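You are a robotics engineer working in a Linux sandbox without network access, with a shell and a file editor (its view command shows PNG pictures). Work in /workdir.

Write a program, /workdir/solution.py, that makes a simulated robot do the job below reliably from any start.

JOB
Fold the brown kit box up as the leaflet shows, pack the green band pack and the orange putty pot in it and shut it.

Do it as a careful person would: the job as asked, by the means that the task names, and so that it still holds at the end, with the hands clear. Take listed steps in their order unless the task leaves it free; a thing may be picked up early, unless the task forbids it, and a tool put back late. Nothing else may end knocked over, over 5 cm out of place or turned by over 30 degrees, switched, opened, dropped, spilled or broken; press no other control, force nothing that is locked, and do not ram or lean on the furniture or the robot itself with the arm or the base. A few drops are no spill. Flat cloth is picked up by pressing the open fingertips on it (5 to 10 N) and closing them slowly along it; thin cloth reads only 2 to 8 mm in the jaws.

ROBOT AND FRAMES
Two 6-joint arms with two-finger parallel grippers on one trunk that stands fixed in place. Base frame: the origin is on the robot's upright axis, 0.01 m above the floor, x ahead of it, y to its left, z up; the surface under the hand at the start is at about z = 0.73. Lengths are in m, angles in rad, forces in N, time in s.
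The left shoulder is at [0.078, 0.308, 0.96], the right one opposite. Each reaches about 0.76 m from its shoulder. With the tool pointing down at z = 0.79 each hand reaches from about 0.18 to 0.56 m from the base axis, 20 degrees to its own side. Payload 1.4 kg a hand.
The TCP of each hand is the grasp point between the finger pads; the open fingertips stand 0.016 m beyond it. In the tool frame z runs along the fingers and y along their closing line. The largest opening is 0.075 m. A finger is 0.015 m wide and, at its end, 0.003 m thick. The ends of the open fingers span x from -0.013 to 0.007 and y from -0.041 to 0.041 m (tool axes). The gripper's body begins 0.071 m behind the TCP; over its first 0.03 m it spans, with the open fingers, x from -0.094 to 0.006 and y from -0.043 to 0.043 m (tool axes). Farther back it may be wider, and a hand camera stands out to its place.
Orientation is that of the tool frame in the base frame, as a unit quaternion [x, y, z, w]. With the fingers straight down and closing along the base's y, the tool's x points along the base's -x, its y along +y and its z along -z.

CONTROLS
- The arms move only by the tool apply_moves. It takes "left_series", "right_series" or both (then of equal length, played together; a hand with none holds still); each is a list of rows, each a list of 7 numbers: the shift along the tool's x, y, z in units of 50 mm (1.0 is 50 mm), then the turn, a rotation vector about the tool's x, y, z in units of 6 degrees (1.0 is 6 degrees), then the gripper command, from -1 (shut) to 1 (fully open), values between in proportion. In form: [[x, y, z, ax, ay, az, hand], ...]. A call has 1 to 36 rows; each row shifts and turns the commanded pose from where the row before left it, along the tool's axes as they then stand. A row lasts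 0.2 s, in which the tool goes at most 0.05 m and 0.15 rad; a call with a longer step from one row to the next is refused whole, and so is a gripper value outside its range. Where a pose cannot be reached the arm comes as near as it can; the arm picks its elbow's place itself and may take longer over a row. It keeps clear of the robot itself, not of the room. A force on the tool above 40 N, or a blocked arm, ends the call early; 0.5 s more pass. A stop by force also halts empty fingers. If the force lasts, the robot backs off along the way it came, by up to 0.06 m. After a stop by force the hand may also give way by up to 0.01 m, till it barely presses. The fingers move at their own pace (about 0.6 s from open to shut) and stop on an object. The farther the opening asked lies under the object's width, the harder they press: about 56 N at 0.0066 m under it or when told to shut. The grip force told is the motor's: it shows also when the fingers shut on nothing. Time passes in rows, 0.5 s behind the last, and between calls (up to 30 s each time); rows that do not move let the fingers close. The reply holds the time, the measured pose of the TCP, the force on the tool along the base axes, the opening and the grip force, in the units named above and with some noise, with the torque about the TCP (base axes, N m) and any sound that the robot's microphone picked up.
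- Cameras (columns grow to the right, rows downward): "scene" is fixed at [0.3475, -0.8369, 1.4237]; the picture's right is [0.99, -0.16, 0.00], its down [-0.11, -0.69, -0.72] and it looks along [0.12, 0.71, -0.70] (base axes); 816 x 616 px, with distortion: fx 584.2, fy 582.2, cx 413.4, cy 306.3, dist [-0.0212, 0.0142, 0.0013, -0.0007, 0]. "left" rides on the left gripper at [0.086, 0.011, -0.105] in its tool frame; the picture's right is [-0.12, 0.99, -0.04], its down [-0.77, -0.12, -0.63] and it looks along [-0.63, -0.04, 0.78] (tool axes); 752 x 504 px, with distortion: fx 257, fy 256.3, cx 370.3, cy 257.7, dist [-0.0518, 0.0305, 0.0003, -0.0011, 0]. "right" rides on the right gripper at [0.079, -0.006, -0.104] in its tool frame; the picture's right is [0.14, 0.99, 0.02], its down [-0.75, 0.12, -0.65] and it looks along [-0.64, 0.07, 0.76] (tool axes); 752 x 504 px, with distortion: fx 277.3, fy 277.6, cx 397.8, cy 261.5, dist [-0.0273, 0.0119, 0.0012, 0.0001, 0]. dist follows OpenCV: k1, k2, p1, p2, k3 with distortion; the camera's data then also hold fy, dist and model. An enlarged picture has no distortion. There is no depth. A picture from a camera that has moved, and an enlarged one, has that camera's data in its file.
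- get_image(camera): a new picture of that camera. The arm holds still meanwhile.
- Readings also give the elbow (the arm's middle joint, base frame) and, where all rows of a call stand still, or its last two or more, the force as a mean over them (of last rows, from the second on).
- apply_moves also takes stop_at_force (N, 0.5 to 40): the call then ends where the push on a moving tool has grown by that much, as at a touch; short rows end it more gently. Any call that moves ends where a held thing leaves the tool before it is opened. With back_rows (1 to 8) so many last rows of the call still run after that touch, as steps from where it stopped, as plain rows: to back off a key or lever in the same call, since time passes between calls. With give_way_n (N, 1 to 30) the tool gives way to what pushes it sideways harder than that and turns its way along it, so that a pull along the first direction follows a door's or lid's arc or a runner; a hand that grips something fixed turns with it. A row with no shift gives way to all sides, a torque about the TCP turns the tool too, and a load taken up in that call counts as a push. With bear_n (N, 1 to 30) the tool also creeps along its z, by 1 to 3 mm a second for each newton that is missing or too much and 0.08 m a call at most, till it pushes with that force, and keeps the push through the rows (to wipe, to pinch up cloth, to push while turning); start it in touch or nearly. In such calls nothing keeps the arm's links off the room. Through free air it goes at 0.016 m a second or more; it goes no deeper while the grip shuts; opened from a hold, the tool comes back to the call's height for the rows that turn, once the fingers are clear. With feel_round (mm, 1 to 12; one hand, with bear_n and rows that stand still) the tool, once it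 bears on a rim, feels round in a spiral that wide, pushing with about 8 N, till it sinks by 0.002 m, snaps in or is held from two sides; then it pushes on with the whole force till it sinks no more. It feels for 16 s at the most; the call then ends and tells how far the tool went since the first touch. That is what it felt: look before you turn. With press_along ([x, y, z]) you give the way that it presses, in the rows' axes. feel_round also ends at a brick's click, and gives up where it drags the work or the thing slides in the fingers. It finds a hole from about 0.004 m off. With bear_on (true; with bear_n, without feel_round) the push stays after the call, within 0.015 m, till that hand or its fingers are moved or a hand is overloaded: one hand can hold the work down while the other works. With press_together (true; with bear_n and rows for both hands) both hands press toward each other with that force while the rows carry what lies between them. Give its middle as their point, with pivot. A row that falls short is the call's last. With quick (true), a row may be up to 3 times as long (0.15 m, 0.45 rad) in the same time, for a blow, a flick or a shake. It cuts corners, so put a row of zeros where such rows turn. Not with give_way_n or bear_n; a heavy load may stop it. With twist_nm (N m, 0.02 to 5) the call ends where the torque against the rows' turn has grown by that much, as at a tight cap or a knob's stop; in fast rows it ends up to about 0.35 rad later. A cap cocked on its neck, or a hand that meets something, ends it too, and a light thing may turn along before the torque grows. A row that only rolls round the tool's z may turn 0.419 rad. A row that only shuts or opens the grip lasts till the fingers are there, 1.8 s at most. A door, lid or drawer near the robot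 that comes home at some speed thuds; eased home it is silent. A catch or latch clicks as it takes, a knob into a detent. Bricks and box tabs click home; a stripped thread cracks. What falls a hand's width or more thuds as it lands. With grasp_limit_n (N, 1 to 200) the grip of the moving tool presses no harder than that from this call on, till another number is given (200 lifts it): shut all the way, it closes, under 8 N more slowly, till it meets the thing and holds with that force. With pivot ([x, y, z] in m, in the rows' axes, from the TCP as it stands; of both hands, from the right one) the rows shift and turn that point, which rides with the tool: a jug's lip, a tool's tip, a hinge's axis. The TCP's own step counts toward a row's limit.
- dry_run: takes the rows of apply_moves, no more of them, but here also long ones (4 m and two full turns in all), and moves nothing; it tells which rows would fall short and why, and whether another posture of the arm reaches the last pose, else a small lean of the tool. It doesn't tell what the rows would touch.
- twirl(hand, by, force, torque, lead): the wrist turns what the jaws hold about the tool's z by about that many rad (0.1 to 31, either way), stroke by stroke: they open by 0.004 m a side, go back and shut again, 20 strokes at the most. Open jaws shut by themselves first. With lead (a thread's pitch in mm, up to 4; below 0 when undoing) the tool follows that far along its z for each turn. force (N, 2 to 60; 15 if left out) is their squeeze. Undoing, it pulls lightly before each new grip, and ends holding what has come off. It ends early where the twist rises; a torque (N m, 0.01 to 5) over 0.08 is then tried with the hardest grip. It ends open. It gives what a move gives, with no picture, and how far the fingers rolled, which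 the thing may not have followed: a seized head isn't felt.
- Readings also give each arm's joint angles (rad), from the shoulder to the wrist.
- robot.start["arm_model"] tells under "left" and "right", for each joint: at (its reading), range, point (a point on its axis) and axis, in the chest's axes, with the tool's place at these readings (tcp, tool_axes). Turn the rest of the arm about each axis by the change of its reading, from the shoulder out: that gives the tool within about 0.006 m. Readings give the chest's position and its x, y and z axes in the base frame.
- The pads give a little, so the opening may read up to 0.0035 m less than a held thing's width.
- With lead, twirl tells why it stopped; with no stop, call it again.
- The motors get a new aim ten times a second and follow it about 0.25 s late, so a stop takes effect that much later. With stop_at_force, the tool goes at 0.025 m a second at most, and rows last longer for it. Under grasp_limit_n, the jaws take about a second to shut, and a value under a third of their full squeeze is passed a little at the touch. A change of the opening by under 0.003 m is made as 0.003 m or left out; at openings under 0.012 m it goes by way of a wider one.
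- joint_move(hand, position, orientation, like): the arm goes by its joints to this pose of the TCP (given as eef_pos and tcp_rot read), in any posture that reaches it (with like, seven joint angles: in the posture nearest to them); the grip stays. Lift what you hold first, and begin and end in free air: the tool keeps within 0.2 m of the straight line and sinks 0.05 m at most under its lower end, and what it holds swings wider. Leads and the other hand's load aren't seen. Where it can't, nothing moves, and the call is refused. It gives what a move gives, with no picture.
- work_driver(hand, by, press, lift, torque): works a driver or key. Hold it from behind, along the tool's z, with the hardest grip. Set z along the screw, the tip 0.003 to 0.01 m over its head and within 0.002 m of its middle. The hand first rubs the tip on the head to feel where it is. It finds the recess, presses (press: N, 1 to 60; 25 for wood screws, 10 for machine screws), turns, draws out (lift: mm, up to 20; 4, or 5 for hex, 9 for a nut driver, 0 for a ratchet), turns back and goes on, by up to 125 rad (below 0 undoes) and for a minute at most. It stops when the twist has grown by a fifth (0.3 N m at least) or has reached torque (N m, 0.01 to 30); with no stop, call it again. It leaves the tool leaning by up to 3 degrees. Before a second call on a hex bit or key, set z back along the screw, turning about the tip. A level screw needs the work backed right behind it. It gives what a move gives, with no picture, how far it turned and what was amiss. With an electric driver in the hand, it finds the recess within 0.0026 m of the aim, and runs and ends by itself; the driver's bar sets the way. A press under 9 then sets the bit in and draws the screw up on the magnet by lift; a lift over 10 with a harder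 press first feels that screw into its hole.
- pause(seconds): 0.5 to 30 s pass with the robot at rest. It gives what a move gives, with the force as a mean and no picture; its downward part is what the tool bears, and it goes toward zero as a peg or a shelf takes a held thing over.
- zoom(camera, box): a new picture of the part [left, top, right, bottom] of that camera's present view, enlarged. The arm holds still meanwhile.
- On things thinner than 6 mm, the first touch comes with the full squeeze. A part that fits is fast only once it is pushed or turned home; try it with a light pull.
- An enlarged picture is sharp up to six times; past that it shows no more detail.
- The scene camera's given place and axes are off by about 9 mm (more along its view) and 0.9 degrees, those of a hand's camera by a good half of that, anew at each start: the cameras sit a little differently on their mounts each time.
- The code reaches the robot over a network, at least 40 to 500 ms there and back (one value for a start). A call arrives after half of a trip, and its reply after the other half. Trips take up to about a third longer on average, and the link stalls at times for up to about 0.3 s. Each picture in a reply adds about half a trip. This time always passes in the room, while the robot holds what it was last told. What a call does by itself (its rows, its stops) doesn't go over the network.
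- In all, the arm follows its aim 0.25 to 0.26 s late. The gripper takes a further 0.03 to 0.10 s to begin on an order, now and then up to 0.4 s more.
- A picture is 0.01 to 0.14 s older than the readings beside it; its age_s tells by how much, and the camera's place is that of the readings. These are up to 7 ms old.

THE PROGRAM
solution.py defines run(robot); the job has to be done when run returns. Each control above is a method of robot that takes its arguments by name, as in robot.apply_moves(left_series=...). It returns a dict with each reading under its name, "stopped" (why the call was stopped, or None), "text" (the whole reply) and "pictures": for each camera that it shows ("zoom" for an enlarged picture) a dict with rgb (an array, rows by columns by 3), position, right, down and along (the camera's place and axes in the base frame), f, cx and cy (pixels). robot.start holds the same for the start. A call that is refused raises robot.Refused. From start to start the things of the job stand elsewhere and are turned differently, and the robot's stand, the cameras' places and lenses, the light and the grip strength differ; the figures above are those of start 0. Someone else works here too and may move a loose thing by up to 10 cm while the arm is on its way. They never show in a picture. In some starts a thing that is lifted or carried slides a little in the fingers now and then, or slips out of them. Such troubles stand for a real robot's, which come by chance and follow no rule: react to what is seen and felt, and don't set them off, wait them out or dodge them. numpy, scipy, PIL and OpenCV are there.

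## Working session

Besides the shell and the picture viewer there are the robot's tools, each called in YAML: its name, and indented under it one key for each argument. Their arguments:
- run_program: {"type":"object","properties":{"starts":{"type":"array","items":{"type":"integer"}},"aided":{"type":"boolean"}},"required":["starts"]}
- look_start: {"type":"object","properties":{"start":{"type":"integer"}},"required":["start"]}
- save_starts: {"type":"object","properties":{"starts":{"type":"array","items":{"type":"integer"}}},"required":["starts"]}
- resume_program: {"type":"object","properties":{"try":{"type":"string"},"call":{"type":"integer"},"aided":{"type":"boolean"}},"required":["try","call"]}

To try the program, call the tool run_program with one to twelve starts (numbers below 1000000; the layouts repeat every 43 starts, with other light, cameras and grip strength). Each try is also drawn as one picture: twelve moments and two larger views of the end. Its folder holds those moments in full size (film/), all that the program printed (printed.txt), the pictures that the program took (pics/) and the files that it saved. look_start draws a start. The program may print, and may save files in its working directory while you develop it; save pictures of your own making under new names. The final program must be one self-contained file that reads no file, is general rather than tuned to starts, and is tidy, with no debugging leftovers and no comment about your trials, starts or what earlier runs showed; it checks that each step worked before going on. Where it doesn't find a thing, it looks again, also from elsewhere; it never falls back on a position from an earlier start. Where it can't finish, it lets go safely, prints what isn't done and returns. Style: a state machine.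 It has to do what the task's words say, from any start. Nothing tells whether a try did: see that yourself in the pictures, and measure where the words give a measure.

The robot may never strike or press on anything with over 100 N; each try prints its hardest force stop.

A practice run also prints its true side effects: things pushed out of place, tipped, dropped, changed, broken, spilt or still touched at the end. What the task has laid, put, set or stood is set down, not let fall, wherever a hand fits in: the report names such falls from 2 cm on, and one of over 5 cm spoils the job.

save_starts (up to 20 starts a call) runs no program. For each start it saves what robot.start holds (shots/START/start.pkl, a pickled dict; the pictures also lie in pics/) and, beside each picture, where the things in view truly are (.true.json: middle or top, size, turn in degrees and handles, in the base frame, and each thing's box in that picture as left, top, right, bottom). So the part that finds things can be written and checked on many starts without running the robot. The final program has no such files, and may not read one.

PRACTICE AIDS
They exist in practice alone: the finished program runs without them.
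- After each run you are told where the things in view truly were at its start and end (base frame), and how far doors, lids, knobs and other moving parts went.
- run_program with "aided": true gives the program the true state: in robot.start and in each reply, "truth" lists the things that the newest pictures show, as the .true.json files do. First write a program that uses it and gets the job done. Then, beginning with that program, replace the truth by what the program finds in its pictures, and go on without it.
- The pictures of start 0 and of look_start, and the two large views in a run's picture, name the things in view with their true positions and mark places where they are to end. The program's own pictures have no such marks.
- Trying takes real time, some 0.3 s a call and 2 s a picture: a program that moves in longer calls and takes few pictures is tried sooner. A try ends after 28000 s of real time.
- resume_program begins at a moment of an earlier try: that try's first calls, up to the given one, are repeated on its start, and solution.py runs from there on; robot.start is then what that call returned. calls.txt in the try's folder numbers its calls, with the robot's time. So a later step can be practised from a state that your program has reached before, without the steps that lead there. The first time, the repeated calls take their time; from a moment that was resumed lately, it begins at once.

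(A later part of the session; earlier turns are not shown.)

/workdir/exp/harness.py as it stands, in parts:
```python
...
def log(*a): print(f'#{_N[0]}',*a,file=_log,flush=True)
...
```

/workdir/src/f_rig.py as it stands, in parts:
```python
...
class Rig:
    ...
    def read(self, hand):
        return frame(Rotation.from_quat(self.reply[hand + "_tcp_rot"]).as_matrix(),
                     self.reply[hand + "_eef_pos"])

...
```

```bash
cd /workdir && W=230 ./B 087:8 322 600 -v | cut -c1-230 | head -120
```

```text
#322 fit lr 0.86 [360 -170] -1 -4 4 1 1 
#322 item green 1.0 [517 -10 754] 82
#322 item orang 0.75 [521 -125 753] 0 CK
#322 planned Prise left inner at-10 f1 p1 g68 Hold right [-10 -33] lean [-1 -5] x [-1 -0.1]
#324 fit r 0.82 [359 -171] -1 -5 3 2 1 
#329 t850.6 right tip [-6.8 -35.1 -0.1] lag [1.6 -3.9 2.9] F [-2.8 -2 9.3] gap 0.0 43.2 tilt [-0.5 -4.4]
#330 t852.1 right tip [-5.9 -37.5 -0.6] lag [-17.1 1.4 11] F [-0.5 0.3 26.9] gap 0.0 42.7 tilt [-0.5 -3.9]
#333 fit l 0.84 [360 -168] -1 -4 5 2 1 
#340 t871.8 left tip [-11.3 166.4 0.2] lag [-0.3 4.9 5.5] F [-1.6 2.1 8.8] gap 67.9 0.0 tilt [0.8 6.5]
#345 t878.4 left tip [-9.1 149.5 3.4] lag [-15.3 48.5 -9.8] F [-6.3 15.3 3.7] gap 68.6 5.3 tilt [0.5 8.2]
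#348 t887.0 left tip [0.6 97.6 58.6] lag [-0.4 5.7 0.6] F [-5.3 5.6 0.8] gap 67.9 0.0 tilt [-1.7 13]
#351 fit l 0.80 [360 -165] -1 -4 8 2 1 front=13/-0 rim=1~5/8 inner=-2~5/2 CK
#351 planned Push left inner at-13 f1 p-8 g55 Hold right [-10 -65] lean [-17 -16] x [-1 -0]
#355 fit r 0.83 [358 -169] -2 -6 4 3 0 front=13/-0 rim=-0~5/8
#358 t914.4 right tip [-4 -65.4 2.9] lag [0.9 -1.6 0.6] F [-3.2 -1.9 9.6] gap 0.0 43.2 tilt [-16.2 -16]
#359 t916.3 right tip [-9.2 -69.2 -0.3] lag [26.3 22.4 11] F [-0.2 0.6 22.5] gap 0.0 43.4 tilt [-15.7 -15.3]
#362 fit l 0.71 [358 -166] -1 -6 7 3 1 front=12/-0 rim=1~5/8 inner=-2~5/2
#366 t934.5 left tip [-4.4 130.6 47.3] lag [-3.1 19.8 -2.7] F [-4.4 8.6 2.1] gap 55.4 2.1 tilt [-8.3 8.2]
#367 drive 76 78 2.7 3 | 94 96 2.5 3 | 112 115 2.3 3 | 131 132 2.0 4 | 140 140 1.9 5
#372 t947.0 left tip [-4.6 36.9 88.4] lag [0.6 5.9 4.3] F [-5.3 7.7 2] gap 55.0 0.7 tilt [-8.3 8.6]
#375 fit l 0.70 [359 -168] -1 -5 6 3 1 front=39/37 rim=23~5/27 inner=8~5/6 CK
#375 roomiest 15.8 1 Grip right far at-0 f1 p-0 g0
#380 fit r 0.83 [359 -169] -1 -5 5 3 1 rim=23~5/27
#381 t981.5 right tip [93.5 -0.6 24.9] lag [2 -0.7 -1.2] F [-1.7 -0.8 0.6] gap 3.9 1.3 tilt [0.1 -0.1]
#382 t983.6 left tip [-102.4 646.9 237.6] lag [2.6 6.2 -1.7] F [1.3 0.9 0.6] gap 55.0 0.0 tilt [-9.5 -8.7]
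#382 t983.6 right tip [95.3 2.6 27] lag [-1.1 -3 -0.9] F [-5.4 -1.8 0.9] gap 2.3 29.9 tilt [0.7 0.4]
#385 fit rs 0.83 [361 -180] 7 -6 3 3 1 rim=22~5/27
#385 planned Clasp left inner at-25 f-1 p-13 g0 Hold right [-5 60] lean [-11 -38] x [-1 0.1]
#385 planned Roll left inner at-25 f-1 p-13 g0 Hold right [-27 -150] lean [-0 0] x [-0.9 0.4]
#387 fit r 0.84 [361 -179] 7 -6 4 3 1 
#392 t1000.4 right tip [-24.8 -150.7 0.2] lag [2.4 -1.2 3.2] F [2.2 -1.9 12.6] gap 0.0 39.4 tilt [0.2 0.3]
#393 t1001.7 right tip [-24.2 -152.3 0.1] lag [-12.3 3.6 8.3] F [-0.4 1.3 18.7] gap 0.0 39.9 tilt [-0.1 0.6]
#396 fit l 0.75 [364 -179] 6 -3 4 3 0 rim=22~4/27
#400 t1022.4 left tip [-19.8 91.1 75.3] lag [6.5 1.9 6.4] F [-0.6 5.3 3.1] gap 52.3 0.1 tilt [-13.2 6.8]
#401 A front=81 rim=44 inner=12 near=77 nfe=87 ffe=88
#402 drive 162 153 3.5 5 | 165 158 5.3 6 | 170 163 6.5 8 | 175 170 7.7 8 | 182 178 8.3 8 | 190 191 8.6 7 | 203 212 7.4 6 | 224 225 3.8 3 | 237 228 2.6 4 | 240 233 4.4 3 | 245 240 5.6 2
#413 A front=90 rim=98 inner=49 near=90 far=90 nfe=90 ffe=90
#415 t1041.5 left tip [-21.3 73.1 35.5] lag [3.7 -5 4.1] F [0.3 4 1.5] gap 16.4 31.6 tilt [-13.4 3.2]
#416 A front=89 rim=96 inner=65 near=90 far=90 nfe=90 ffe=90
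#417 t1043.7 left tip [-21.2 73.2 35.8] lag [3.9 -4.9 4.4] F [-0.2 3.9 0.7] gap 15.6 56.1 tilt [-13.5 3.1]
#418 A front=89 rim=93 inner=68 near=90 far=90 nfe=90 ffe=90
#421 fit r 0.61 [360 -180] 6 -6 4 1 0 tilt2 rim=57/90 inner=122/73
#424 t1056.0 right tip [1.2 61.4 5.4] lag [1.3 -0.3 4.3] F [-0.2 -3.6 7.7] gap 0.0 39.6 tilt [-10.6 -38.7]
#425 t1059.7 right tip [-0.3 72.3 -0.1] lag [5.5 21.5 22.9] F [-2.4 -0.5 16.5] gap 0.0 39.2 tilt [-10.4 -38]
#426 roomiest 3.9 39 Hold left [-35 75] lean [-9 5] x [1 0] Still
#428 fit l 0.70 [361 -170] 8 -4 -1 3 0 rim=57/76 inner=122/89
#429 A front=89 rim=76 inner=89
#437 t1075.1 left tip [-33.8 76.6 54.2] lag [1 4.3 6.4] F [-1 1.4 8.6] gap 0.0 43.1 tilt [-9.2 4.9]
#438 t1078.2 left tip [-39.9 82.4 41.9] lag [42.9 -30.9 32.9] F [0.8 2.2 31.8] gap 0.0 42.9 tilt [-7.6 3.5]
#438 t1078.2 right tip [0.4 62.1 -0.3] lag [6.4 21.3 22.6] F [-0.5 -0.4 14.7] gap 0.0 38.7 tilt [-12 -37.5]
#439 A front=89 rim=78 inner=86
#441 A front=89 rim=79 inner=86
#444 A front=89 rim=78 inner=87
#445 t1093.6 left tip [-40.2 82.6 42.1] lag [42.7 -30.8 33.2] F [1 -4.1 30.7] gap 0.0 43.3 tilt [-7.4 4.1]
#445 t1093.6 right tip [0.6 62.8 -0.3] lag [6.8 21.8 22.5] F [-1 -1.1 13.8] gap 0.0 38.2 tilt [-11.9 -37.6]
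#446 A front=89 rim=80 inner=85
#448 A front=89 rim=80 inner=85
#451 A front=89 rim=80 inner=85
#452 t1109.8 left tip [-40.1 83.1 41.7] lag [42.7 -30.2 32.6] F [2 -3.7 33.4] gap 0.0 42.7 tilt [-7.4 3.8]
#452 t1109.8 right tip [0.6 63 -0] lag [6.8 22 22.8] F [2.2 0.4 12] gap 0.0 39.2 tilt [-12.1 -37.5]
#453 A front=89 rim=81 inner=84
#455 A front=89 rim=82 inner=83
#458 A front=89 rim=81 inner=84
#459 t1126.7 left tip [-40.9 82.7 41.6] lag [42 -30.7 32.5] F [0.8 -0.7 31] gap 0.0 43.0 tilt [-7.4 3.7]
#459 t1126.7 right tip [0.7 63.3 0] lag [6.9 22.4 22.9] F [-0.8 -1 14] gap 0.0 38.4 tilt [-12.2 -37.6]
#460 A front=89 rim=83 inner=82
#462 A front=89 rim=84 inner=81
#465 A front=89 rim=84 inner=82
#469 fit lr 0.82 [361 -166] 9 -4 1 3 0 front=56/52 rim=23~10/57 inner=86~10/51 ffe=80/84 CK
#469 roomiest 12.7 1 Grip right far at-0 f1 p-0 g0
#473 fit r 0.78 [361 -165] 9 -4 2 3 0 front=56/52 rim=23~10/57 inner=86~10/51 ffe=80/84
#474 t1175.8 right tip [91.6 -0.3 25.2] lag [0.1 -0.4 -0.8] F [0.7 0.2 -0.2] gap 10.1 0.0 tilt [0.1 -0.2]
#475 t1178.0 left tip [12.2 650.9 238.5] lag [4.4 5.3 -0.8] F [2.3 -0.9 0.7] gap 0.0 43.2 tilt [-10.9 -7]
#475 t1178.0 right tip [85.5 -25.9 25.5] lag [-1.9 0.3 -2.5] F [5 0.1 -1] gap 2.3 29.5 tilt [0.7 -0.2]
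#478 fit rs 0.83 [357 -172] -1 -3 4 3 0 front=58/51 rim=42~5/57 inner=60~5/51
#478 planned Unroll left inner at-7 f1 p-17 g0 Hold right [-9 -65] lean [-16 -17] x [-1 0]
#480 fit r 0.71 [357 -172] -1 -3 4 3 0 front=58/51 rim=43~4/57 inner=59~4/51
#484 t1194.1 right tip [-4 -65.8 2.4] lag [0.2 -2 1.9] F [-2 -2.8 13.1] gap 0.0 39.2 tilt [-15.6 -17.1]
#485 t1195.9 right tip [-5.8 -68.9 0.4] lag [21.2 18.9 10.1] F [-0.4 0.2 23.6] gap 0.0 39.3 tilt [-15.4 -16.4]
#488 fit l 0.78 [358 -171] -1 -2 5 3 0 front=57/51 rim=43~4/57 inner=61~4/51
#494 A front=1 rim=-5 inner=5 near=84 far=85 nfe=79 ffe=82
#496 fit l 0.78 [355 -171] -1 -5 5 3 0 front=11/13 rim=10~5/10 inner=20~10/19 CK
#496 planned Push left inner at-9 f1 p-7 g40 Hold right [-9 -65] lean [-16 -17] x [-1 0]
#498 fit l 0.80 [354 -171] -0 -6 5 3 1 
#502 t1238.2 left tip [3.6 119.6 50.2] lag [1.1 1.6 2] F [-2.9 4.9 0.3] gap 40.2 0.1 tilt [-8.1 12.8]
#503 drive 76 85 2.7 9 | 101 107 1.8 5 | 123 124 1.2 4 | 140 140 1.1 3
#507 t1249.2 left tip [-1.5 46.7 85] lag [0.9 5.2 2.1] F [-4.4 7.9 -0.7] gap 40.2 0.5 tilt [-7.5 8.1]
#510 fit l 0.80 [354 -171] -0 -6 5 3 1 front=14/13 rim=11~5/13 inner=22~5/22 CK
#510 planned Push left inner at-9 f1 p-7 g41 Hold right [-9 -65] lean [-16 -17] x [-1 0]
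#512 fit l 0.79 [354 -171] -0 -6 5 3 1 
#516 t1266.2 left tip [4.1 120.3 49.3] lag [1.6 2.8 0.9] F [-3.1 3.5 -0.1] gap 40.2 0.0 tilt [-8.4 12.5]
#517 drive 76 86 2.7 9 | 102 108 1.7 5 | 124 126 1.1 3 | 140 141 0.9 2
#521 t1276.9 left tip [-1.8 43.7 84.8] lag [0.5 1.7 1.9] F [-4.6 9.2 -0.7] gap 40.2 0.0 tilt [-7.7 8.4]
#524 fit l 0.80 [354 -171] -0 -6 5 3 1 front=14/13 rim=11~5/12 inner=21~5/22 CK
#524 planned Push left inner at-9 f1 p-8 g48 Hold right [-9 -65] lean [-16 -17] x [-1 0]
#526 fit l 0.81 [354 -171] -0 -6 5 3 1 
#530 t1294.1 left tip [4.9 116.4 50.4] lag [1.9 2.5 1.4] F [-4.2 4.8 0.4] gap 48.0 0.0 tilt [-9.3 12.4]
#531 drive 76 85 2.7 10 | 101 107 1.8 5 | 123 125 1.2 4 | 140 139 1.0 2
#535 t1305.1 left tip [-0.7 41.2 86.1] lag [1.5 3.2 2.7] F [-6.5 8 -1.4] gap 48.0 0.2 tilt [-8.8 8.5]
#538 fit l 0.79 [354 -171] -0 -6 5 3 1 front=14/13 rim=11~5/12 inner=21~5/22 CK
#538 planned Push left inner at-9 f1 p-7 g40 Hold right [-9 -65] lean [-16 -17] x [-1 0]
#540 fit l 0.81 [354 -171] -0 -6 5 3 1 
#544 t1322.3 left tip [3.8 118.7 50.2] lag [1.2 0.7 2] F [-4.8 4.9 -0.1] gap 40.2 0.0 tilt [-8.1 12.5]
#545 drive 76 86 2.7 9 | 102 107 1.7 4 | 123 125 1.2 3 | 140 142 1.0 3
#549 t1333.0 left tip [-2.3 42.7 85.7] lag [-0.1 0.9 2.8] F [-6.4 7.4 -1.5] gap 40.2 0.0 tilt [-7.5 8.4]
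#552 fit l 0.81 [354 -171] -1 -6 5 3 0 front=14/13 rim=13~5/12 inner=19~5/22 CK
#552 planned Push left inner at-9 f1 p-7 g40 Hold right [-9 -65] lean [-16 -17] x [-1 0]
#554 fit l 0.82 [354 -171] -1 -6 5 3 0 
#558 t1350.2 left tip [4.3 120.1 49.7] lag [1.7 2.1 1.5] F [-4.4 4.6 -0.1] gap 40.2 0.3 tilt [-8.3 12.5]
#559 drive 76 85 2.7 10 | 101 108 1.8 4 | 124 125 1.1 4 | 140 141 1.0 3
#563 t1360.8 left tip [-0.9 44.1 85.1] lag [1.3 2.3 2.2] F [-3.3 4 0.3] gap 40.2 0.1 tilt [-7.6 8.3]
#566 fit l 0.81 [354 -171] -0 -6 5 3 1 front=15/13 rim=14~5/12 inner=16~5/22 CK
```

```bash
cd /workdir && cat tmp/cl.py; python3 tmp/cl.py 087 | cut -c1-250; ls -d runs/0[78]* | sed 's/runs.//;s/_start/:/' | tr '\n' ' '
```

```text
import sys,re,glob
for r in sys.argv[1:]:
  for d in sorted(glob.glob('/workdir/runs/'+r.replace(':','_start')+('' if ':' in r else '_*'))):
    L=open(d+'/log.txt').read().split('\n');out=[];on=0
    for i,l in enumerate(L):
        m=re.search(r' A front=(\d+) rim=(\d+) inner=(\d+)( near)?',l)
        if m and m[4] and int(m[3])>108 and ' tip ' in L[i-1] and not on: on=1;out.append('\n'+d[14:]+' '+l.split()[0]+' pinch gap '+re.search(r'gap (\S+ \S+)',L[i-1])[1]+' '+re.search(r'tip (\[.*?\])',L[i-1])[1]);n=0
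        if not on: continue
        if m: out.append(f'{m[2]}/{m[3]}={sum(map(int,m.groups()[:3]))}');n+=1
        elif ' tip ' in l and n<3:
            v=[np for np in re.findall(r'\[(.*?)\]',l)];f=lambda s:','.join(f'{float(x):.0f}' for x in s.split())
            out.append(f"\n   {l.split()[2][0]} tip {f(v[0])} lag {f(v[1])} F {f(v[2])} t {f(v[3])}")
        elif ' fit ' in l: out.append('d'+re.search(r' d (\[.*?\] \S+)',l+' d [] 0')[1])
        if 'click' in l or 'TROUBLE' in l: out.append('CLICK' if 'TEXT' in l else 'FAIL');on=0
    print(re.sub(' +',' ',' '.join(out)),end='')

087_start13 #351 pinch gap 8.6 29.1 [21. 75. 31.1] 61/118=269 d[-0. 2. -4.] -1 
 r tip -24,62,5 lag 2,4,5 F -2,-1,8 t -20,-37 
 r tip -32,71,-2 lag 25,36,34 F 0,-1,17 t -18,-35 d[ 1. -2. 0.] 0 60/119=269 
 l tip -2,74,55 lag -0,0,7 F -0,1,8 t -2,7 
 l tip -6,79,44 lag -2,-34,27 F -1,0,28 t -1,6 
 r tip -32,69,-3 lag 25,35,34 F 1,-0,13 t -18,-35 71/109=270 CLICK
087_start16 #434 pinch gap 8.8 31.7 [19.8 77. 27.7] 58/121=269 d[-2. 7. -8.] 0 
 r tip -4,60,8 lag 3,4,7 F -2,-3,9 t -25,-28 
 r tip -11,71,1 lag 37,34,36 F -0,-1,16 t -24,-27 d[-3. 0. 2.] 2 54/120=264 
 l tip -62,75,57 lag -2,2,4 F -0,3,8 t 10,15 
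 l tip -63,82,46 lag -20,-40,36 F -3,0,32 t 10,12 
 r tip -16,65,-4 lag 34,31,31 F 1,-0,13 t -23,-26 70/106=266 70/106=266 70/106=266 70/106=266 70/106=266 69/107=266 70/106=266 70/106=266 70/106=266 70/106=266 70/106=266 70/106=266 d[-4. -1. 2.] 0 d[-4. 2. 2.] 0 d[-4. 1. 2.] 0 d[-3. 4. 2.] 1 d[-3. 6
087_start2 #339 pinch gap 9.1 28.6 [12.1 76.3 29.8] 55/122=267 d[ 0. -0. -1.] -1 
 r tip -41,62,5 lag -0,2,4 F -2,-2,6 t -14,-40 
 r tip -45,73,0 lag 14,29,34 F -0,-3,18 t -14,-40 d[-0. -7. 1.] -1 59/120=269 
 l tip -8,74,55 lag -0,1,5 F 1,1,8 t -5,5 CLICK
087_start3 #338 pinch gap 8.6 27.5 [22. 77.1 29.7] 56/122=268 d[-4. 5. -0.] 0 
 r tip -5,62,5 lag 2,4,5 F -2,-2,6 t -28,-31 
 r tip -18,71,-2 lag 32,41,44 F -1,-2,18 t -25,-30 d[-3. -1. 2.] 0 59/120=269 
 l tip 61,75,57 lag -0,1,6 F 4,-3,10 t -10,5 
 l tip 56,76,46 lag 15,-8,23 F 1,-1,29 t -9,5 
 r tip -20,67,-2 lag 31,41,44 F 0,-0,16 t -25,-31 79/102=271 CLICK
087_start5 #360 pinch gap 8.5 31.3 [11.5 77.9 32.6] 59/120=269 d[-10. 1. -3.] 0 
 r tip -10,62,2 lag 4,3,6 F -3,-4,6 t -25,-28 
 r tip -24,68,-5 lag 25,43,40 F 2,0,14 t -23,-27 d[-7. 1. 2.] 0 58/118=266 
 l tip 59,75,57 lag -1,2,4 F 7,-2,8 t 3,4 
 l tip 57,76,47 lag -20,12,22 F -3,2,30 t 3,4 
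 r tip -30,62,-5 lag 25,43,39 F 2,2,13 t -23,-27 70/109=269 70/109=269 70/108=268 70/108=268 70/108=268 70/108=268 70/108=268 70/108=268 70/107=267 70/107=267 70/107=267 70/107=267 d[-3. -5. 2.] 1 d[-3. -4. 2.] 1 d[-5. -1. 2.] 0 d[-6. -1. 2.] 0 d[-7.
087_start9 #418 pinch gap 8.6 35.7 [29.4 76.8 30.4] 62/118=270 d[-4. -6. -1.] -1 
 r tip -6,64,5 lag 4,4,7 F -2,-3,7 t -26,-36 
 r tip -21,72,-3 lag 26,32,42 F -1,-0,16 t -24,-35 d[-5. -9. 2.] 0 60/119=269 
 l tip -19,75,53 lag -2,1,4 F -2,1,6 t -0,5 
 l tip -22,79,42 lag -5,-32,25 F 2,-1,31 t 0,4 
 r tip -18,68,-4 lag 26,32,42 F -0,-1,15 t -23,-35 77/103=270 CLICK
070:0 071:1 071:10 071:12 071:14 071:17 071:3 071:4 071:5 071:7 071:8 072:1 072:17 073:0 073:1 073:13 073:3 073:7 074:0 075:0 076:12 077:1 077:10 077:12 077:13 077:3 077:7 078:3 079:1 079:10 079:12 079:7 080:0 080:1 080:7 081:1 081:10 081:12 081:13 081:2 081:4 081:6 081:7 081:8 081:9 082:2 083:10 083:13 083:2 083:4 083:6 083:8 083:9 084:8 085:13 085:2 085:4 085:6 085:8 085:9 086:9 087:0 087:10 087:11 087:13 087:14 087:16 087:2 087:3 087:5 087:6 087:8 087:9 
```

```bash
cd /workdir && cat > tmp/ro.py <<'E'
import sys,re,glob
for r in sys.argv[1:]:
  for d in sorted(glob.glob('/workdir/runs/'+r.replace(':','_start')+('' if ':' in r else '_*'))):
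    L=open(d+'/log.txt').read().split('\n');out=[];on=0
    for i,l in enumerate(L):
        if ' Roll ' in l: on=1;out.append('\n'+d[14:].replace('_start',':')+' '+l.split()[0]+' '+re.search(r'at\S+ f\S+ p\S+',l)[0]);F=0;fit=''
        if not on: continue
        m=re.search(r' A front=(-?\d+) rim=(-?\d+) inner=(-?\d+)(.*)',l)
        if m:
            out.append(fit+(f'F{F:.0f} ' if F else '')+f'{m[1]}/{m[2]}/{m[3]}'+(' ('+' '.join(x.split('=')[1] for x in m[4].split())+')' if on==1 else ''));on+=1;F=0;fit=''
        elif 'drive' in l: F=max(F,float(l.split()[4]))
        elif ' fit ' in l and on==1: fit='d'+re.search(r' d (\[.*?\])',l+' d [] 0')[1].replace('.','')+' '
        elif ' tip ' in l and on>2: out.append('g'+re.search(r'gap (\S+)',l)[1])
        elif ' fit ' in l or 'TROUBLE' in l: on=0;out.append('FAIL' if 'TROUBLE' in l else '')
    print(re.sub(' +',' ',' '.join(out)),end='')
E
python3 tmp/ro.py 071 073 077 079 080 081 083 085 087 | cut -c1-200
```

```text
073:0 #287 at17 f1 p-4 d[-15 0 2] 72/55/20 (73 80 84 87) F14 92/53/42 g60.4 F7 89/56/100 g8.7 90/60/120 
073:1 #388 at17 f1 p-6 d[-5 -1 4] 76/47/21 (80 85 86) F12 92/44/48 g58.1 F6 89/43/109 g12.5 90/49/123 
073:13 #361 at18 f1 p4 d[-8 2 -3] 81/42/16 (75 76 87 87) F13 92/37/60 g59.7 F8 89/45/104 g12.2 90/48/122 
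077:10 #403 at4 f1 p-10 d[-19 -5 5] 81/39/21 (73 66 88 92) F13 94/45/35 g59.7 F13 89/38/110 g14.8 90/44/120 
077:10 #475 at11 f1 p-10 d[-18 -9 5] 69/32/73 (79 101 102) F14 86/29/76 g40.9 F16 88/30/77 g41.0 F21 87/27/80 g40.5 F24 88/29/78 g40.3 FAIL 
077:10 #556 at24 f1 p-9 d[-17 -8 5] 67/32/74 (79 100 102) F13 76/31/74 g41.0 F16 64/37/70 g41.0 F21 64/39/69 g41.0 F24 63/38/69 g41.2 FAIL 
077:10 #631 at-25 f-1 p-20 d[-18 -12 4] 67/32/74 (79 79 100 102) F12 79/31/74 g39.7 F17 80/32/74 g39.0 F21 80/30/77 g39.5 F24 79/29/78 g40.5 FAIL
077:12 #251 at9 f1 p7 d[ 1 -3 -1] 71/58/16 (75 67 84 87) F13 93/58/27 g51.2 F16 89/83/83 g14.7 89/78/90 
077:13 #272 at21 f1 p-1 d[-3 4 -1] 85/35/16 (71 91 93) F12 94/49/29 g58.3 F8 89/39/104 g17.2 90/43/115 
077:3 #277 at21 f1 p3 d[-9 -2 1] 78/48/18 (74 68 86 90) F13 94/51/31 g59.5 F6 89/45/107 g9.3 90/54/122 
077:7 #496 at7 f1 p4 d[-5 -1 -4] 89/27/17 (72 70 95 96) F12 96/41/34 g57.8 F17 92/29/74 g59.1 F11 90/39/116 g13.9 90/42/123 
077:7 #567 at23 f1 p11 d[-3 -1 -3] 66/25/79 (78 95 93) F12 67/26/79 g40.3 F18 66/28/79 g38.9 F21 65/28/79 g39.3 F22 65/28/80 g39.3 FAIL 
077:7 #646 at25 f1 p10 d[-4 1 -3] 61/26/80 (78 90 88) F11 62/26/80 g39.6 F18 61/26/81 g39.6 F20 88/19/88 g39.9 F23 88/19/89 g39.6 FAIL 
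077:7 #728 at25 f1 p10 d[-3 -2 -3] 67/25/79 (78 98 97) F13 75/25/80 g38.6 F17 64/26/80 g38.9 F20 64/26/81 g38.9 F22 64/26/81 g39.3 FAIL
081:1 #316 at9 f1 p0 d[-6 -3 2] 73/55/20 (81 85 86) F12 92/50/44 g50.5 F6 89/48/100 g16.3 90/50/113 
081:10 #329 at22 f1 p-10 d[-31 11 10] 37/26/8 (78 80 75) FAIL 
081:10 #370 at25 f1 p-17 d[-25 5 13] 31/22/6 (71 78 80 75) FAIL 
081:10 #413 at12 f1 p-8 d[-23 -1 14] 75/46/14 (84 84) F12 95/48/29 g50.2 F10 89/37/105 g17.1 89/43/114 
081:12 #314 at5 f1 p4 d[ 3 -7 -2] 76/50/17 (74 69 85 87) F13 93/52/33 g53.5 F7 89/48/103 g9.7 90/54/122 
081:13 #268 at12 f1 p2 d[ 0 3 -2] 91/23/14 (76 69 95 98) F13 97/44/27 g55.2 F18 94/45/40 g54.9 F7 89/40/109 g12.8 90/46/122 
081:2 #345 at17 f1 p-13 d[ 0 -3 2] 77/42/17 (72 72 85 85) F13 95/42/37 g54.5 F7 89/38/109 g16.3 90/42/116 
081:4 #285 at5 f1 p-16 d[-0 1 2] 59/70/16 (73 67 78 87) F12 94/66/18 g45.6 F16 91/47/59 g45.6 F20 91/44/62 g45.6 F23 91/36/72 g45.8 FAIL 
081:4 #389 at11 f1 p-18 d[ 0 -1 3] 60/41/47 (75 79 79 87) F13 92/39/54 g43.4 F15 89/45/110 g10.1 90/54/122 
081:6 #286 at17 f1 p-8 d[-6 0 1] 68/56/22 (71 84 81) F14 93/50/37 g49.2 F14 89/44/103 g15.4 90/50/116 
081:7 #362 at25 f1 p13 d[-7 4 -1] 74/51/18 (75 74 85 84) F13 93/46/42 g56.8 F7 89/46/106 g10.2 90/54/122 
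081:8 #388 at9 f1 p-5 d[2 4 5] 81/38/15 (78 87 89) F13 92/38/51 g53.0 F10 89/36/103 g17.2 90/39/115 
081:9 #309 at25 f1 p-5 d[-10 -7 -2] 85/32/13 (68 89 92) F14 97/52/21 g54.6 F17 92/54/41 g54.6 F5 89/51/104 g9.5 90/55/122 
081:9 #457 at21 f1 p-8 d[-10 -8 1] 50/43/51 (76 74 76 82) F12 92/42/54 g40.5 F17 93/40/54 g40.7 F20 92/39/56 g39.9 F24 93/39/56 g40.7 FAIL 
081:9 #527 at11 f1 p-7 d[-9 -9 0] 86/40/45 (81 76 89 107) F12 93/36/56 g46.6 F17 93/37/57 g46.8 F22 93/36/59 g46.2 F23 93/36/60 g47.3 FAIL 
081:9 #603 at12 f1 p-7 d[ -9 -10 0] 86/40/46 (81 76 89 108) F12 93/37/54 g48.3 F18 93/35/57 g48.5 F20 93/36/57 g48.3 F24 93/35/60 g48.5 FAIL
083:10 #418 at22 f1 p-13 d[-24 0 6] 84/40/11 (70 90 93) F12 93/49/35 g58.3 F6 89/47/104 g8.6 90/56/122 
083:13 #339 at10 f1 p0 d[-2 5 -1] 83/36/12 (78 77 88 88) F12 89/39/109 g9.2 90/54/123 
083:2 #312 at9 f1 p-8 d[-0 -2 2] 85/39/12 (89 88) F7 89/41/106 g9.1 90/54/123 
083:4 #351 at14 f1 p-17 d[ 2 -1 -0] 83/38/13 (79 59 88 94) F13 92/47/32 g57.8 F17 97/50/30 g58.3 F22 92/46/50 g58.6 F21 90/62/118 g8.6 90/57/122 
083:6 #371 at25 f1 p-9 d[-9 0 1] 80/45/13 (79 79 87 87) F6 89/43/102 g9.0 90/54/123 
083:9 #386 at13 f1 p-11 d[-12 -1 -7] 81/36/9 (78 77 87 87) F13 92/43/22 g60.5 F10 88/39/98 g13.0 90/44/116 
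085:13 #321 at20 f1 p-4 d[-0 3 -2] 85/35/10 (78 75 88 90) F12 92/40/43 g55.2 F9 90/52/122 g8.4 91/56/122 
085:2 #338 at18 f1 p-5 d[-1 -6 3] 82/45/15 (75 87 89) F12 92/39/53 g57.6 F7 90/50/114 g8.4 90/57/122 
085:4 #329 at5 f1 p-15 d[-2 -2 1] 84/43/9 (90 94) F12 92/50/37 g59.3 F5 89/60/102 g8.4 90/60/119 
085:6 #321 at20 f1 p-10 d[-8 -1 1] 75/52/11 (79 76 86 85) F13 92/48/50 g53.4 F6 88/76/86 g8.7 90/69/111 
085:8 #395 at-25 f-1 p-12 d[-6 7 2] 73/53/16 (77 85 86) F8 89/75/87 g10.9 90/70/105 
085:9 #396 at12 f1 p-9 d[-6 -6 1] 90/32/9 (78 73 94 97) F12 93/52/25 g60.1 F12 89/50/111 g8.8 90/57/122 
085:9 #556 at8 f1 p-9 d[-6 -6 2] 90/84/95 (89 90 90) F4 90/84/95 g9.0 90/84/96 
087:0 #333 at12 f1 p-9 d[-14 7 4] 67/54/15 (78 68 83 87) F13 92/52/36 g47.9 F7 89/93/68 g16.0 89/87/77 g15.6 89/86/78 
087:10 #402 at11 f1 p-17 d[-19 2 5] 78/45/8 (87 89) F14 92/58/34 g57.0 F7 89/97/62 g16.5 89/95/65 g16.3 89/95/66 
087:11 #315 at6 f1 p1 d[-5 5 1] 80/48/11 (87 89) F12 92/52/36 g56.4 F4 88/77/80 g8.9 90/72/108 
087:13 #318 at15 f1 p-4 d[-2 2 0] 77/49/13 (78 74 86 85) F14 92/46/45 g56.9 F7 89/59/98 g8.6 90/61/118 
087:14 #347 at15 f1 p-16 d[-3 5 -0] 87/34/8 (90 95) F14 91/58/15 g57.5 FAIL 
087:14 #389 at13 f1 p-16 d[-2 6 0] 77/45/27 (84 87 89) F6 88/88/70 g14.7 89/83/83 g14.5 89/82/84 
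087:16 #399 at19 f1 p4 d[-2 5 2] 89/37/15 (76 94 97) F13 90/48/120 g8.8 90/58/121 
087:16 #528 at25 f1 p5 d[-3 7 2] 74/18/58 (78 81 85 86) F14 92/22/84 g52.8 F6 90/37/116 g8.6 91/56/123 
087:16 #646 at25 f1 p1 d[-2 7 2] 64/19/64 (82 82 84) F11 91/25/80 g48.4 F6 90/29/130 g11.0 91/46/126 g8.1 91/55/124 
087:2 #304 at5 f1 p-7 d[-3 -5 1] 83/40/13 (79 75 88 88) F13 91/38/62 g56.4 F5 89/46/108 g9.1 90/55/122 
087:3 #305 at19 f1 p-1 d[-8 1 2] 85/40/10 (79 74 88 91) F12 91/42/56 g59.8 F4 89/47/105 g8.6 90/56/122 
087:5 #318 at14 f1 p11 d[-9 3 2] 86/43/13 (72 94 96) F12 94/54/30 g59.8 F6 89/53/102 g8.5 90/59/120 
087:5 #460 at8 f1 p9 d[-10 4 2] 54/37/61 (80 80 80 81) F12 92/38/66 g39.4 F6 90/45/118 g8.9 91/55/123 
087:8 #385 at-25 f-1 p-13 d[-3 4 3] 81/44/12 (77 87 88) F9 90/98/49 g16.4 89/96/65 g15.6 89/93/68 
087:9 #386 at25 f1 p-11 d[-5 -5 1] 86/33/11 (77 75 90 90) F12 93/54/30 g56.7 F5 89/59/100 g8.6 90/62/118 
```

```bash
cd /workdir && W=200 ./B 087:16 399 466 -v | grep -v drive | cut -c1-170 | sed -n '1,3p;12,40p'; W=200 ./B 087:16 555 722 -v | grep -v drive | cut -c1-170 | grep -E 'A front|Clasp|Still|TROUB|TEXT|click'; sed -n 1,72p src/b_box.py | grep -n -i -E 'tab|ear|inner|rim|slot'
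```

```text
#399 fit l 0.81 [369 -101] 0 -3 6 1 1 front=47/46 rim=25~5/23 inner=5~5/9 CK
#399 planned Clasp left inner at19 f1 p4 g0 Hold right [-13 60] lean [-25 -27] x [-0.8 0.6]
#399 planned Roll left inner at19 f1 p4 g0 Hold right [19 -159] lean [-2 -2] x [-1 -0.2]
#433 t884.5 left tip [19.8 77 27.7] lag [0.3 -1 -4.4] F [1.4 -4 -4.2] gap 8.8 31.7 tilt [3.9 1]
#434 A front=90 rim=58 inner=121 near=88 far=88 nfe=90 ffe=90
#438 fit r 0.60 [371 -95] 0 -2 7 -8 0 tilt1 rim=56/60
#441 t898.1 right tip [-4.5 60.3 7.7] lag [3.4 4.5 6.9] F [-2.3 -3 8.6] gap 0.0 35.0 tilt [-25.2 -28.2]
#442 t903.0 right tip [-10.8 71 0.6] lag [37.2 34.1 35.7] F [-0.2 -0.9 15.8] gap 0.0 35.8 tilt [-24.2 -26.9]
#443 roomiest 3.4 33 Hold left [-60 75] lean [10 15] x [-0.6 -0.7] Still
#446 fit l 0.77 [373 -93] -0 -3 0 2 2 
#447 A front=90 rim=54 inner=120
#452 t916.5 left tip [-61.6 74.9 57] lag [-1.9 1.5 3.9] F [-0.4 2.9 8.2] gap 0.0 36.7 tilt [10.2 14.6]
#453 t919.2 left tip [-63.2 81.7 46] lag [-20 -39.9 35.6] F [-2.9 0.3 31.6] gap 0.0 37.7 tilt [10.1 12.5]
#453 t919.2 right tip [-15.7 64.8 -4.3] lag [34.3 30.6 30.9] F [1.4 -0.1 12.7] gap 0.0 35.2 tilt [-23.3 -26.1]
#454 A front=90 rim=70 inner=106
#456 A front=90 rim=70 inner=106
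#459 A front=90 rim=70 inner=106
#460 t935.4 left tip [-63.6 83.7 46.1] lag [-20.4 -37.9 35.6] F [0.9 -0.7 30.9] gap 0.0 37.0 tilt [10.2 11.9]
#460 t935.4 right tip [-21.5 67.8 -3.9] lag [28.4 33.5 31.4] F [-1.3 -0.6 16.6] gap 0.0 35.3 tilt [-21.9 -27.2]
#461 A front=90 rim=70 inner=106
#463 A front=90 rim=70 inner=106
#466 A front=90 rim=69 inner=107
#561 A front=90 rim=37 inner=116 near=86 far=86 nfe=90 ffe=90
#564 A front=91 rim=56 inner=123 near=88 far=88 nfe=90 ffe=90
#575 TEXT stopped in row 1 (right hand): the force on the tool passed its limit at 40 N 
#575 TROUBLE a move was cut short
#610 A front=2 rim=-20 inner=15 near=88 far=86 nfe=75 ffe=82
#646 planned Clasp left inner at25 f1 p1 g0 Hold right [-12 60] lean [-26 -29] x [-0.8 0.6]
#663 A front=64 rim=19 inner=64 far=82 nfe=82 ffe=84
#673 A front=91 rim=25 inner=80 near=88 far=82 nfe=118 ffe=97
#688 A front=90 rim=29 inner=130 far=89 nfe=90 ffe=90
#691 A front=91 rim=46 inner=126 far=90 nfe=90 ffe=90
#693 A front=91 rim=55 inner=124 far=90 nfe=90 ffe=90
#703 roomiest 7.8 21 Hold left [45 75] lean [-5 5] x [-0.9 -0.3] Still
#707 A front=90 rim=58 inner=120
#716 A front=90 rim=79 inner=101
#717 TEXT None ['heard: click, click']
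#718 A front=90 rim=89 inner=91
39:    ear = [(94.6, 78), (141.5, 78), (141.5, 117), (131.4, 137), (94.6, 137)]
45:        "rim": Panel("front", 134.5, Y, mirrored([(87.6, 134.5), (87.6, 141.4)])),
46:        "inner": Panel("rim", 141.4, Y, mirrored([(87.6, 141.4), (84.5, 189.8)])),
51:    for name, sx in (("near", -1), ("far", 1)):
53:        panels[name + " front ear"] = Panel(name, 78, Y, flipped(ear, sx))
54:        panels[name + " back ear"] = Panel(name, 78, -Y, flipped(ear, sx, -1))
```

```bash
cd /workdir && W=200 ./B 087:16 562 590 -v | grep -v drive | cut -c1-170; sed -n 572,578p runs/087_start16/calls.txt | cut -c1-150;  W=200 ./B 087:6 20 150 -v | cut -c1-190
```

```text
#563 t1155.4 left tip [23.3 77.9 28.1] lag [-1.7 -0.1 -4] F [5.1 -5.2 -4.1] gap 8.6 29.5 tilt [5.5 1.1]
#564 A front=91 rim=56 inner=123 near=88 far=88 nfe=90 ffe=90
#568 fit r 0.83 [373 -81] 2 -7 5 0 1 
#573 t1168.4 right tip [-2.7 59.6 1.5] lag [0.5 2.1 4.2] F [-4 -3.3 8.3] gap 0.0 35.6 tilt [-25.8 -28.5]
#574 t1173.0 right tip [-13.9 69.2 -4.1] lag [33.5 33.2 34.2] F [1.5 1.8 12.4] gap 0.0 35.8 tilt [-24.4 -27.1]
#575 TEXT stopped in row 1 (right hand): the force on the tool passed its limit at 40 N 
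#575 TROUBLE a move was cut short
#587 fit lr 0.79 [375 -37] 2 -2 1 2 1 front=49/52 rim=60/29 inner=42/71
#587 item green 0.83 [537 31 754] 105
#587 item orang 0.78 [535 -71 754] 0
#587 roomiest 14.4 2 Grip right near at-6 f1 p-6 g0
#589 fit r 0.71 [374 -37] 2 -3 1 2 1 rim=60/29 inner=42/71
#590 t1257.8 right tip [-91 -8.7 26.2] lag [0.4 -2.3 0.2] F [-2.7 -2.2 0.4] gap 2.2 33.1 tilt [-0.1 -5.7]
572 1167.5 s apply_moves
573 1168.4 s apply_moves
574 1173.0 s apply_moves
575 1173.9 s apply_moves
576 1176.5 s apply_moves
577 1179.8 s apply_moves
578 1187.7 s apply_moves
#20 item green 1.0 [676 9 748] 100 [682 9 761] 100.0 0
#20 item orang 1.0 [652 -102 748] 0 [656 -105 764] -60.0 0
#20 covered 0 CK
#20 planned Prise right far at-7 f1 p22 g75 Hold left [-58 8] lean [0 16] x [0.9 0.5]
#23 fit l 0.90 [444 -132] -5 -6 -2 -4 0 
#31 t76.3 left tip [-63 6.1 -1.6] lag [-0.2 1.2 5.5] F [-1.9 1.1 6.9] gap 0.0 42.3 tilt [0.4 16.1]
#32 t78.4 left tip [-69.2 9.6 -5.2] lag [41.5 -41 28.8] F [3.1 -4.4 22.6] gap 0.0 42.2 tilt [1.6 15.6]
#34 fit r 0.93 [447 -130] -4 -3 0 -5 1 
#44 t95.6 right tip [115.1 11.8 0.1] lag [-0.5 -1 8] F [0.5 -1.7 6.8] gap 74.7 0.1 tilt [6.5 -22.2]
#49 t101.5 right tip [96.7 8.8 1.7] lag [63.3 12.1 3.3] F [12.2 0.5 6.7] gap 75.0 0.4 tilt [7.6 -20.9]
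#52 t109.5 right tip [88.7 9.3 35.2] lag [52.7 8.9 0.8] F [14.4 0.3 1.3] gap 75.0 0.4 tilt [6.8 -21.2]
#55 fit r 0.91 [449 -130] -4 0 -0 -6 1 far=1~7/14 CK
#55 planned Prise right far at-7 f1 p26 g75 Hold left [-58 8] lean [0 16] x [0.9 0.5]
#57 fit r 0.89 [449 -130] -4 0 -0 -6 1 far=2~5/14
#65 t128.7 right tip [113 12.8 4.9] lag [-1.1 -0.4 9.2] F [-9.1 -2.3 8.2] gap 74.7 0.0 tilt [6.3 -25.8]
#70 t134.3 right tip [91.9 8.2 2.8] lag [62.3 12.4 6.4] F [8.3 0.3 7.2] gap 75.0 0.3 tilt [8.5 -24.3]
#73 t142.2 right tip [55.6 6.5 34.3] lag [23.3 6.7 0.9] F [9.4 1.2 -0.6] gap 75.0 0.7 tilt [14 -23.7]
#76 fit r 0.85 [447 -130] -4 -2 0 -6 1 far=-28/41 CK
#76 planned Prise right near at-22 f-1 p-22 g64 Hold left [11 6] lean [-12 25] x [-1 0.1]
#81 fit l 0.49 [437 -128] -5 -12 1 -6 0 far=-30/41
#84 fit l 0.52 [434 -129] -5 -15 0 -7 0 far=-30/41
#93 t178.1 left tip [16 4.6 -2.3] lag [-0.3 1.2 5.8] F [-5.7 7 6.3] gap 0.0 42.3 tilt [-11.6 25.2]
#94 t180.4 left tip [10.8 11.1 -7] lag [25.8 -53.9 40.2] F [2.1 -4.2 24] gap 0.0 41.8 tilt [-10.7 23.7]
#96 fit r 0.61 [436 -127] -5 -13 3 -3 0 far=-30/41
#99 t189.9 right tip [-120.9 -18.3 4.2] lag [-3.5 -2.7 0.9] F [-2.2 -6.2 12.5] gap 63.9 0.0 tilt [-5.4 -21.9]
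#104 t195.7 right tip [-105.5 -21.9 3.3] lag [-61.2 1.8 -14.7] F [-16.1 -3.1 13.7] gap 65.1 5.4 tilt [-7.1 -20.8]
#107 t203.4 right tip [-94.6 -21.4 35.3] lag [-49.4 0.8 -14.2] F [-11.4 1.4 -0.5] gap 64.9 4.8 tilt [-7.1 -20.9]
#111 fit r 0.60 [440 -128] -5 -9 2 -1 0 near=9~4/13 far=-30/41 CK
#111 planned Prise right near at-15 f-1 p-27 g52 Hold left [11 6] lean [-12 25] x [-1 0.1]
#113 fit r 0.65 [439 -128] -5 -10 2 -0 0 near=9~3/13 far=-30/41
#116 t219.6 right tip [-128.1 -11.2 3.3] lag [-2.6 -2.1 0.4] F [-1.5 -7.7 11.3] gap 52.0 0.0 tilt [-5.5 -25.7]
#121 t225.6 right tip [-110.9 -15 3.5] lag [-63.1 4.6 -12.5] F [-14.2 -4.5 8.6] gap 53.1 5.9 tilt [-7.1 -24.8]
#124 t233.2 right tip [-67.8 -13.3 43.5] lag [-19.5 4 -4.3] F [-4.9 2.1 -4.2] gap 52.4 2.0 tilt [-14.5 -24.1]
#128 fit r 0.55 [446 -127] -5 -6 -0 0 0 near=-60/45 far=-30/41 CK
#128 planned Prise right far at12 f1 p20 g75 Hold left [-65 -11] lean [-12 6] x [-0.5 -0.9]
#133 fit l 0.29 [432 -124] -5 -19 2 -1 -1 near=-57/45 far=-30/41
#133 TROUBLE the box does not look as expected
#142 fit lr 0.45 [442 -130] -4 -9 -4 0 0 near=-60/45 far=-30/41
#142 TROUBLE the box does not look as expected
#149 fit lr 0.30 [441 -120] -6 -10 6 -1 -2 near=-61/45 far=-30/41
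#149 TROUBLE the box does not look as expected
```

```bash
cd /workdir && grep -h -B3 'passed its limit' runs/0[78]*/log.txt | grep -v -E 'drive|fit' | cut -c1-170 | tail -40; sed -n 100,227p src/d_fit.py
```

```text
#83 felt 2.5
#84 t195.9 left tip [20.6 62.3 -1.2] lag [-8.8 -1.1 11.9] F [-3.5  5.  14.3] gap 0.0 42.2 tilt [-0.5  3.2]
#89 TEXT stopped in row 3 (left hand): the force on the tool passed its limit at 40 N (the readings are from after the stop); the commanded pose is now the measured one [
--
#712 TEXT stopped in row 2 (right hand): the force on the tool passed its limit at 42 N (the readings are from after the stop); the commanded pose is now the measured one
--
#718 [-2.2 -5.3  5. ] [-8.7  7.6 21.5]
#719 A back=86 lid=76 flap=99
#721 A back=86 lid=77 flap=90
#722 TEXT stopped in row 6 (right hand): the force on the tool passed its limit at 40 N (the readings are from after the stop); the commanded pose is now the measured one
--
#865 TEXT stopped in row 1 (right hand): the force on the tool passed its limit at 42 N (the readings are from after the stop); the commanded pose is now the measured one
--
#565 P press20 90.0 78.4 100.7 y73.98 z5.99 [-2.  1. 25.] [-0. -0. -2.] [0.403, -0.088, 0.746]
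#566 TEXT None ['heard: click, click']
#567 P press27 89.6 80.4 98.7 y73.98 z5.81 [ 4. -1. 33.] [-0. -0. -2.] [0.403, -0.088, 0.746]
#568 TEXT stopped in row 2 (left hand): the force on the tool passed its limit at 46 N (the readings are from after the stop); the commanded pose is now the measured one 
--
#363 t745.9 right tip [-42.8  62.1   4.3] lag [0.5 2.6 4.9] F [-0.4 -1.1  6.3] gap 0.0 37.8 tilt [-14.1 -40.6]
#364 t750.2 right tip [-46.5  73.3  -0.5] lag [18.4 34.6 36.3] F [-1.3 -1.6 19.1] gap 0.0 36.6 tilt [-14.1 -39.6]
#365 TEXT stopped in row 1 (right hand): the force on the tool passed its limit at 40 N (the readings are from after the stop); the commanded pose is now the measured one
--
#573 t1168.4 right tip [-2.7 59.6  1.5] lag [0.5 2.1 4.2] F [-4.  -3.3  8.3] gap 0.0 35.6 tilt [-25.8 -28.5]
#574 t1173.0 right tip [-13.9  69.2  -4.1] lag [33.5 33.2 34.2] F [ 1.5  1.8 12.4] gap 0.0 35.8 tilt [-24.4 -27.1]
#575 TEXT stopped in row 1 (right hand): the force on the tool passed its limit at 40 N (the readings are from after the stop); the commanded pose is now the measured one
        keep &= sample(view.hidden, pixels) == 0
        self.points, self.pixels, self.normal = points[keep], pixels[keep], normal[keep]
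        self.panel, self.free, self.slot = EDGE_PANEL[keep], (free & ~slot)[keep], slot[keep]
        self.crease = (EDGE_HINGE > 0)[keep]
        self.width = np.where(slot | (cut & ((outward * points).sum(1) < 0)), width, 0)[keep]
        self.scale = scale[keep]
        self.weight = np.minimum(np.linalg.norm(tangent, axis=1)[keep], 1.0)


def edge_strength(view, sketch, reach):
    """How much the picture looks like each sketched edge, at steps of a pixel across it."""
    steps = np.arange(-reach, reach + 1)[None, :, None]

    def across(image, shift):
        shift = np.reshape(shift, (-1, 1, 1))
        return sample(image, sketch.pixels[:, None] + sketch.normal[:, None] * (steps + shift))

    within, before, after, beyond = (across(view.smooth, shift) for shift in (-3 - sketch.width, -1, 1, 3))
    cooler = np.log(within[..., 0] / within[..., 2] * beyond[..., 2] / beyond[..., 0])
    rise = (after - before)[..., 2] / beyond[..., 2] * (beyond[..., 2] > 1.1 * within[..., 2])
    contrast = np.mean([across(view.contrast, -share * sketch.width) for share in (0, 0.5, 1)], 0)
    contrast = 0.5 * np.tanh(np.maximum(contrast - 0.5, 0))
    on_dark = 0.5 * contrast * (beyond[..., 2] < within[..., 2])
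    return np.where(sketch.free[:, None], np.maximum(3 * rise, on_dark) * (cooler > 0.15), contrast * (np.abs(cooler) < 0.2))


def fit_box(belief, views, rounds=8):
    """Updates the belief from pictures; gives the found and the sketched lengths of outline and of inner edges."""
    size = len(belief.mean)
    play = np.tile([0.0004] * 3 + [0.003] * 3, len(views))
    prior = np.r_[belief.mean, np.zeros(len(play))]
    cov = np.zeros((len(prior),) * 2)
    cov[:size, :size], cov[size:, size:] = belief.cov, np.diag(play ** 2)
    scales = np.sqrt(np.diag(cov))
    stiffness = np.linalg.inv(cov / np.outer(scales, scales)) / np.outer(scales, scales)
    state = prior.copy()
    for turn in range(rounds):
        parts, lengths = [], np.zeros((2, 2))
        for number, view in enumerate(views):
            own = size + 6 * number + np.arange(6)
            camera, camera_slopes = belief.camera(view)
            camera = camera @ twist(state[own])
            sketch = Sketch(view, inverse(camera) @ belief.box, belief.angles)
            if len(sketch.points) < 10:
                continue
            pull = np.stack([((view.pixels(sketch.points + d * 1e-5) - sketch.pixels)
                              * sketch.normal).sum(1) * 1e5 for d in np.eye(3)], 1) @ camera[:3, :3].T
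            wrench = np.c_[pull, np.cross(apply(camera, sketch.points), pull)]
            slopes = np.zeros((len(pull), len(state)))
            slopes[:, :size] = -wrench @ camera_slopes
            slopes[:, own] = -wrench @ twist_columns(camera[:3, :3], camera[:3, 3])
            slopes[:, belief.part["box"]] = wrench @ twist_columns(np.eye(3), belief.box[:3, 3])
            hinges = np.array([twist_columns(f[:3, :3], apply(f, PANELS[n].hinge))[:, 3:] @ PANELS[n].axis
                               for n, f in zip(HINGES, camera @ sketch.frames[1:])]).T
            slopes[:, belief.part["angles"]] = np.radians(wrench @ hinges) * CARRIED[sketch.panel]
            spread = np.sqrt(((slopes @ cov) * slopes).sum(1))
            spread = np.minimum(spread, 20) * 0.55 ** turn + 0.4 + 0.3 * MM * sketch.scale
            reach = int(min(2.5 * spread.max(), 50)) + 2
            strength = edge_strength(view, sketch, reach)
            steps = np.arange(-reach, reach + 1)
            liked = strength * np.exp(-0.5 * (steps / (2 * spread[:, None] + 1)) ** 2)
            peak = (strength[:, 1:-1] >= strength[:, :-2]) & (strength[:, 1:-1] >= strength[:, 2:])
            best, rows = (liked[:, 1:-1] * peak).argmax(1) + 1, np.arange(len(pull))
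            low, top, high = (strength[rows, best + k] for k in (-1, 0, 1))
            miss = steps[best] + np.clip((low - high) / np.minimum(2 * (low - 2 * top + high), -1e-6), -1, 1)
            noise = (1.0 + 0.9 * MM * sketch.scale) * np.where(sketch.free, 1, 1.5 + sketch.crease)
            trust = np.clip((top - 0.1) / 0.3, 0, 1) * sketch.weight / noise ** 2
            parts.append((slopes, miss, trust, spread))
            met = (top > 0.15) & (np.abs(miss) < 1 + MM * sketch.scale)
            lengths += [[sketch.weight[kind & met].sum(), sketch.weight[kind].sum()] for kind in (sketch.free, ~sketch.free)]
            view.debug = sketch, miss, top, met
        if not parts:
            return lengths
        slopes, miss, trust, spread = (np.concatenate(p) for p in zip(*parts))
        change = np.zeros(len(state))
        for slack in (3, 2, 1.4):
            weight = trust / (1 + ((miss - slopes @ change) / (slack * spread)) ** 2) ** 2
            normal = stiffness + slopes.T @ (slopes * weight[:, None])
            change = np.linalg.solve(normal, slopes.T @ (weight * miss) + stiffness @ (prior - state))
        state = state + change
        belief.mean = state[:size].copy()
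    posterior = np.linalg.inv(normal * np.outer(scales, scales)) * np.outer(scales, scales)
    belief.cov = (posterior + posterior.T)[:size, :size] / 2
    return lengths


ANY_ANGLE = tuple(range(-24, 115, 12))


def guesses(before, folds):
    """Angles to be tried, with their unlikeliness: all mixtures of listed angles, or shares of the expected folds."""
    if any(isinstance(angles, tuple) for angles in folds.values()):
        return [(dict(zip(folds, angles)), 0) for angles in itertools.product(*folds.values())]
    change = sum(abs(angle - before[name]) for name, angle in folds.items())
    return [({name: before[name] + share * (angle - before[name]) for name, angle in folds.items()}, 2 * abs(share - 1))
            for share in (np.linspace(0, 1.4, int(change / 9) + 3) if folds else [1])]


# How well a belief matches pictures, and the amount and share of the box's edges that was found in them.
Fit = collections.namedtuple("Fit", "score found share belief")


def search_folds(belief, views, folds):
    """The best fit of the box for several guesses of how far the expected folds have come."""
    fits = []
    for angles, unlikeliness in guesses(belief.angles, folds):
        guess = copy.deepcopy(belief)
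        for name, angle in angles.items():
            guess.expect(name, angle, 7)
        found, sketched = fit_box(guess, views).T
        score = (2 * found - sketched) @ (2, 1) - unlikeliness
        fits.append(Fit(score, found @ (2, 1), found @ (2, 1) / (sketched @ (2, 1) + 20), guess))
    best = max(fits, key=lambda fit: fit.score)
    for score, *_, rival in fits:
        for name in folds:
            if score > best.score - 5 and abs(rival.angles[name] - best.belief.angles[name]) > 10:
                best.belief.expect(name, best.belief.angles[name], 10)
    return best


def search_knocks(best, views, hinges):
    """Improves a fit where one of these hinges may stand at any other angle."""
    for name in hinges:
        knocked = search_folds(best.belief, views, {name: ANY_ANGLE})
        margin = 4 + abs(knocked.belief.angles[name] - best.belief.angles[name]) / 20
        if knocked.score > best.score + margin and knocked.found > best.found + margin / 2:
            best = knocked
    return best
```

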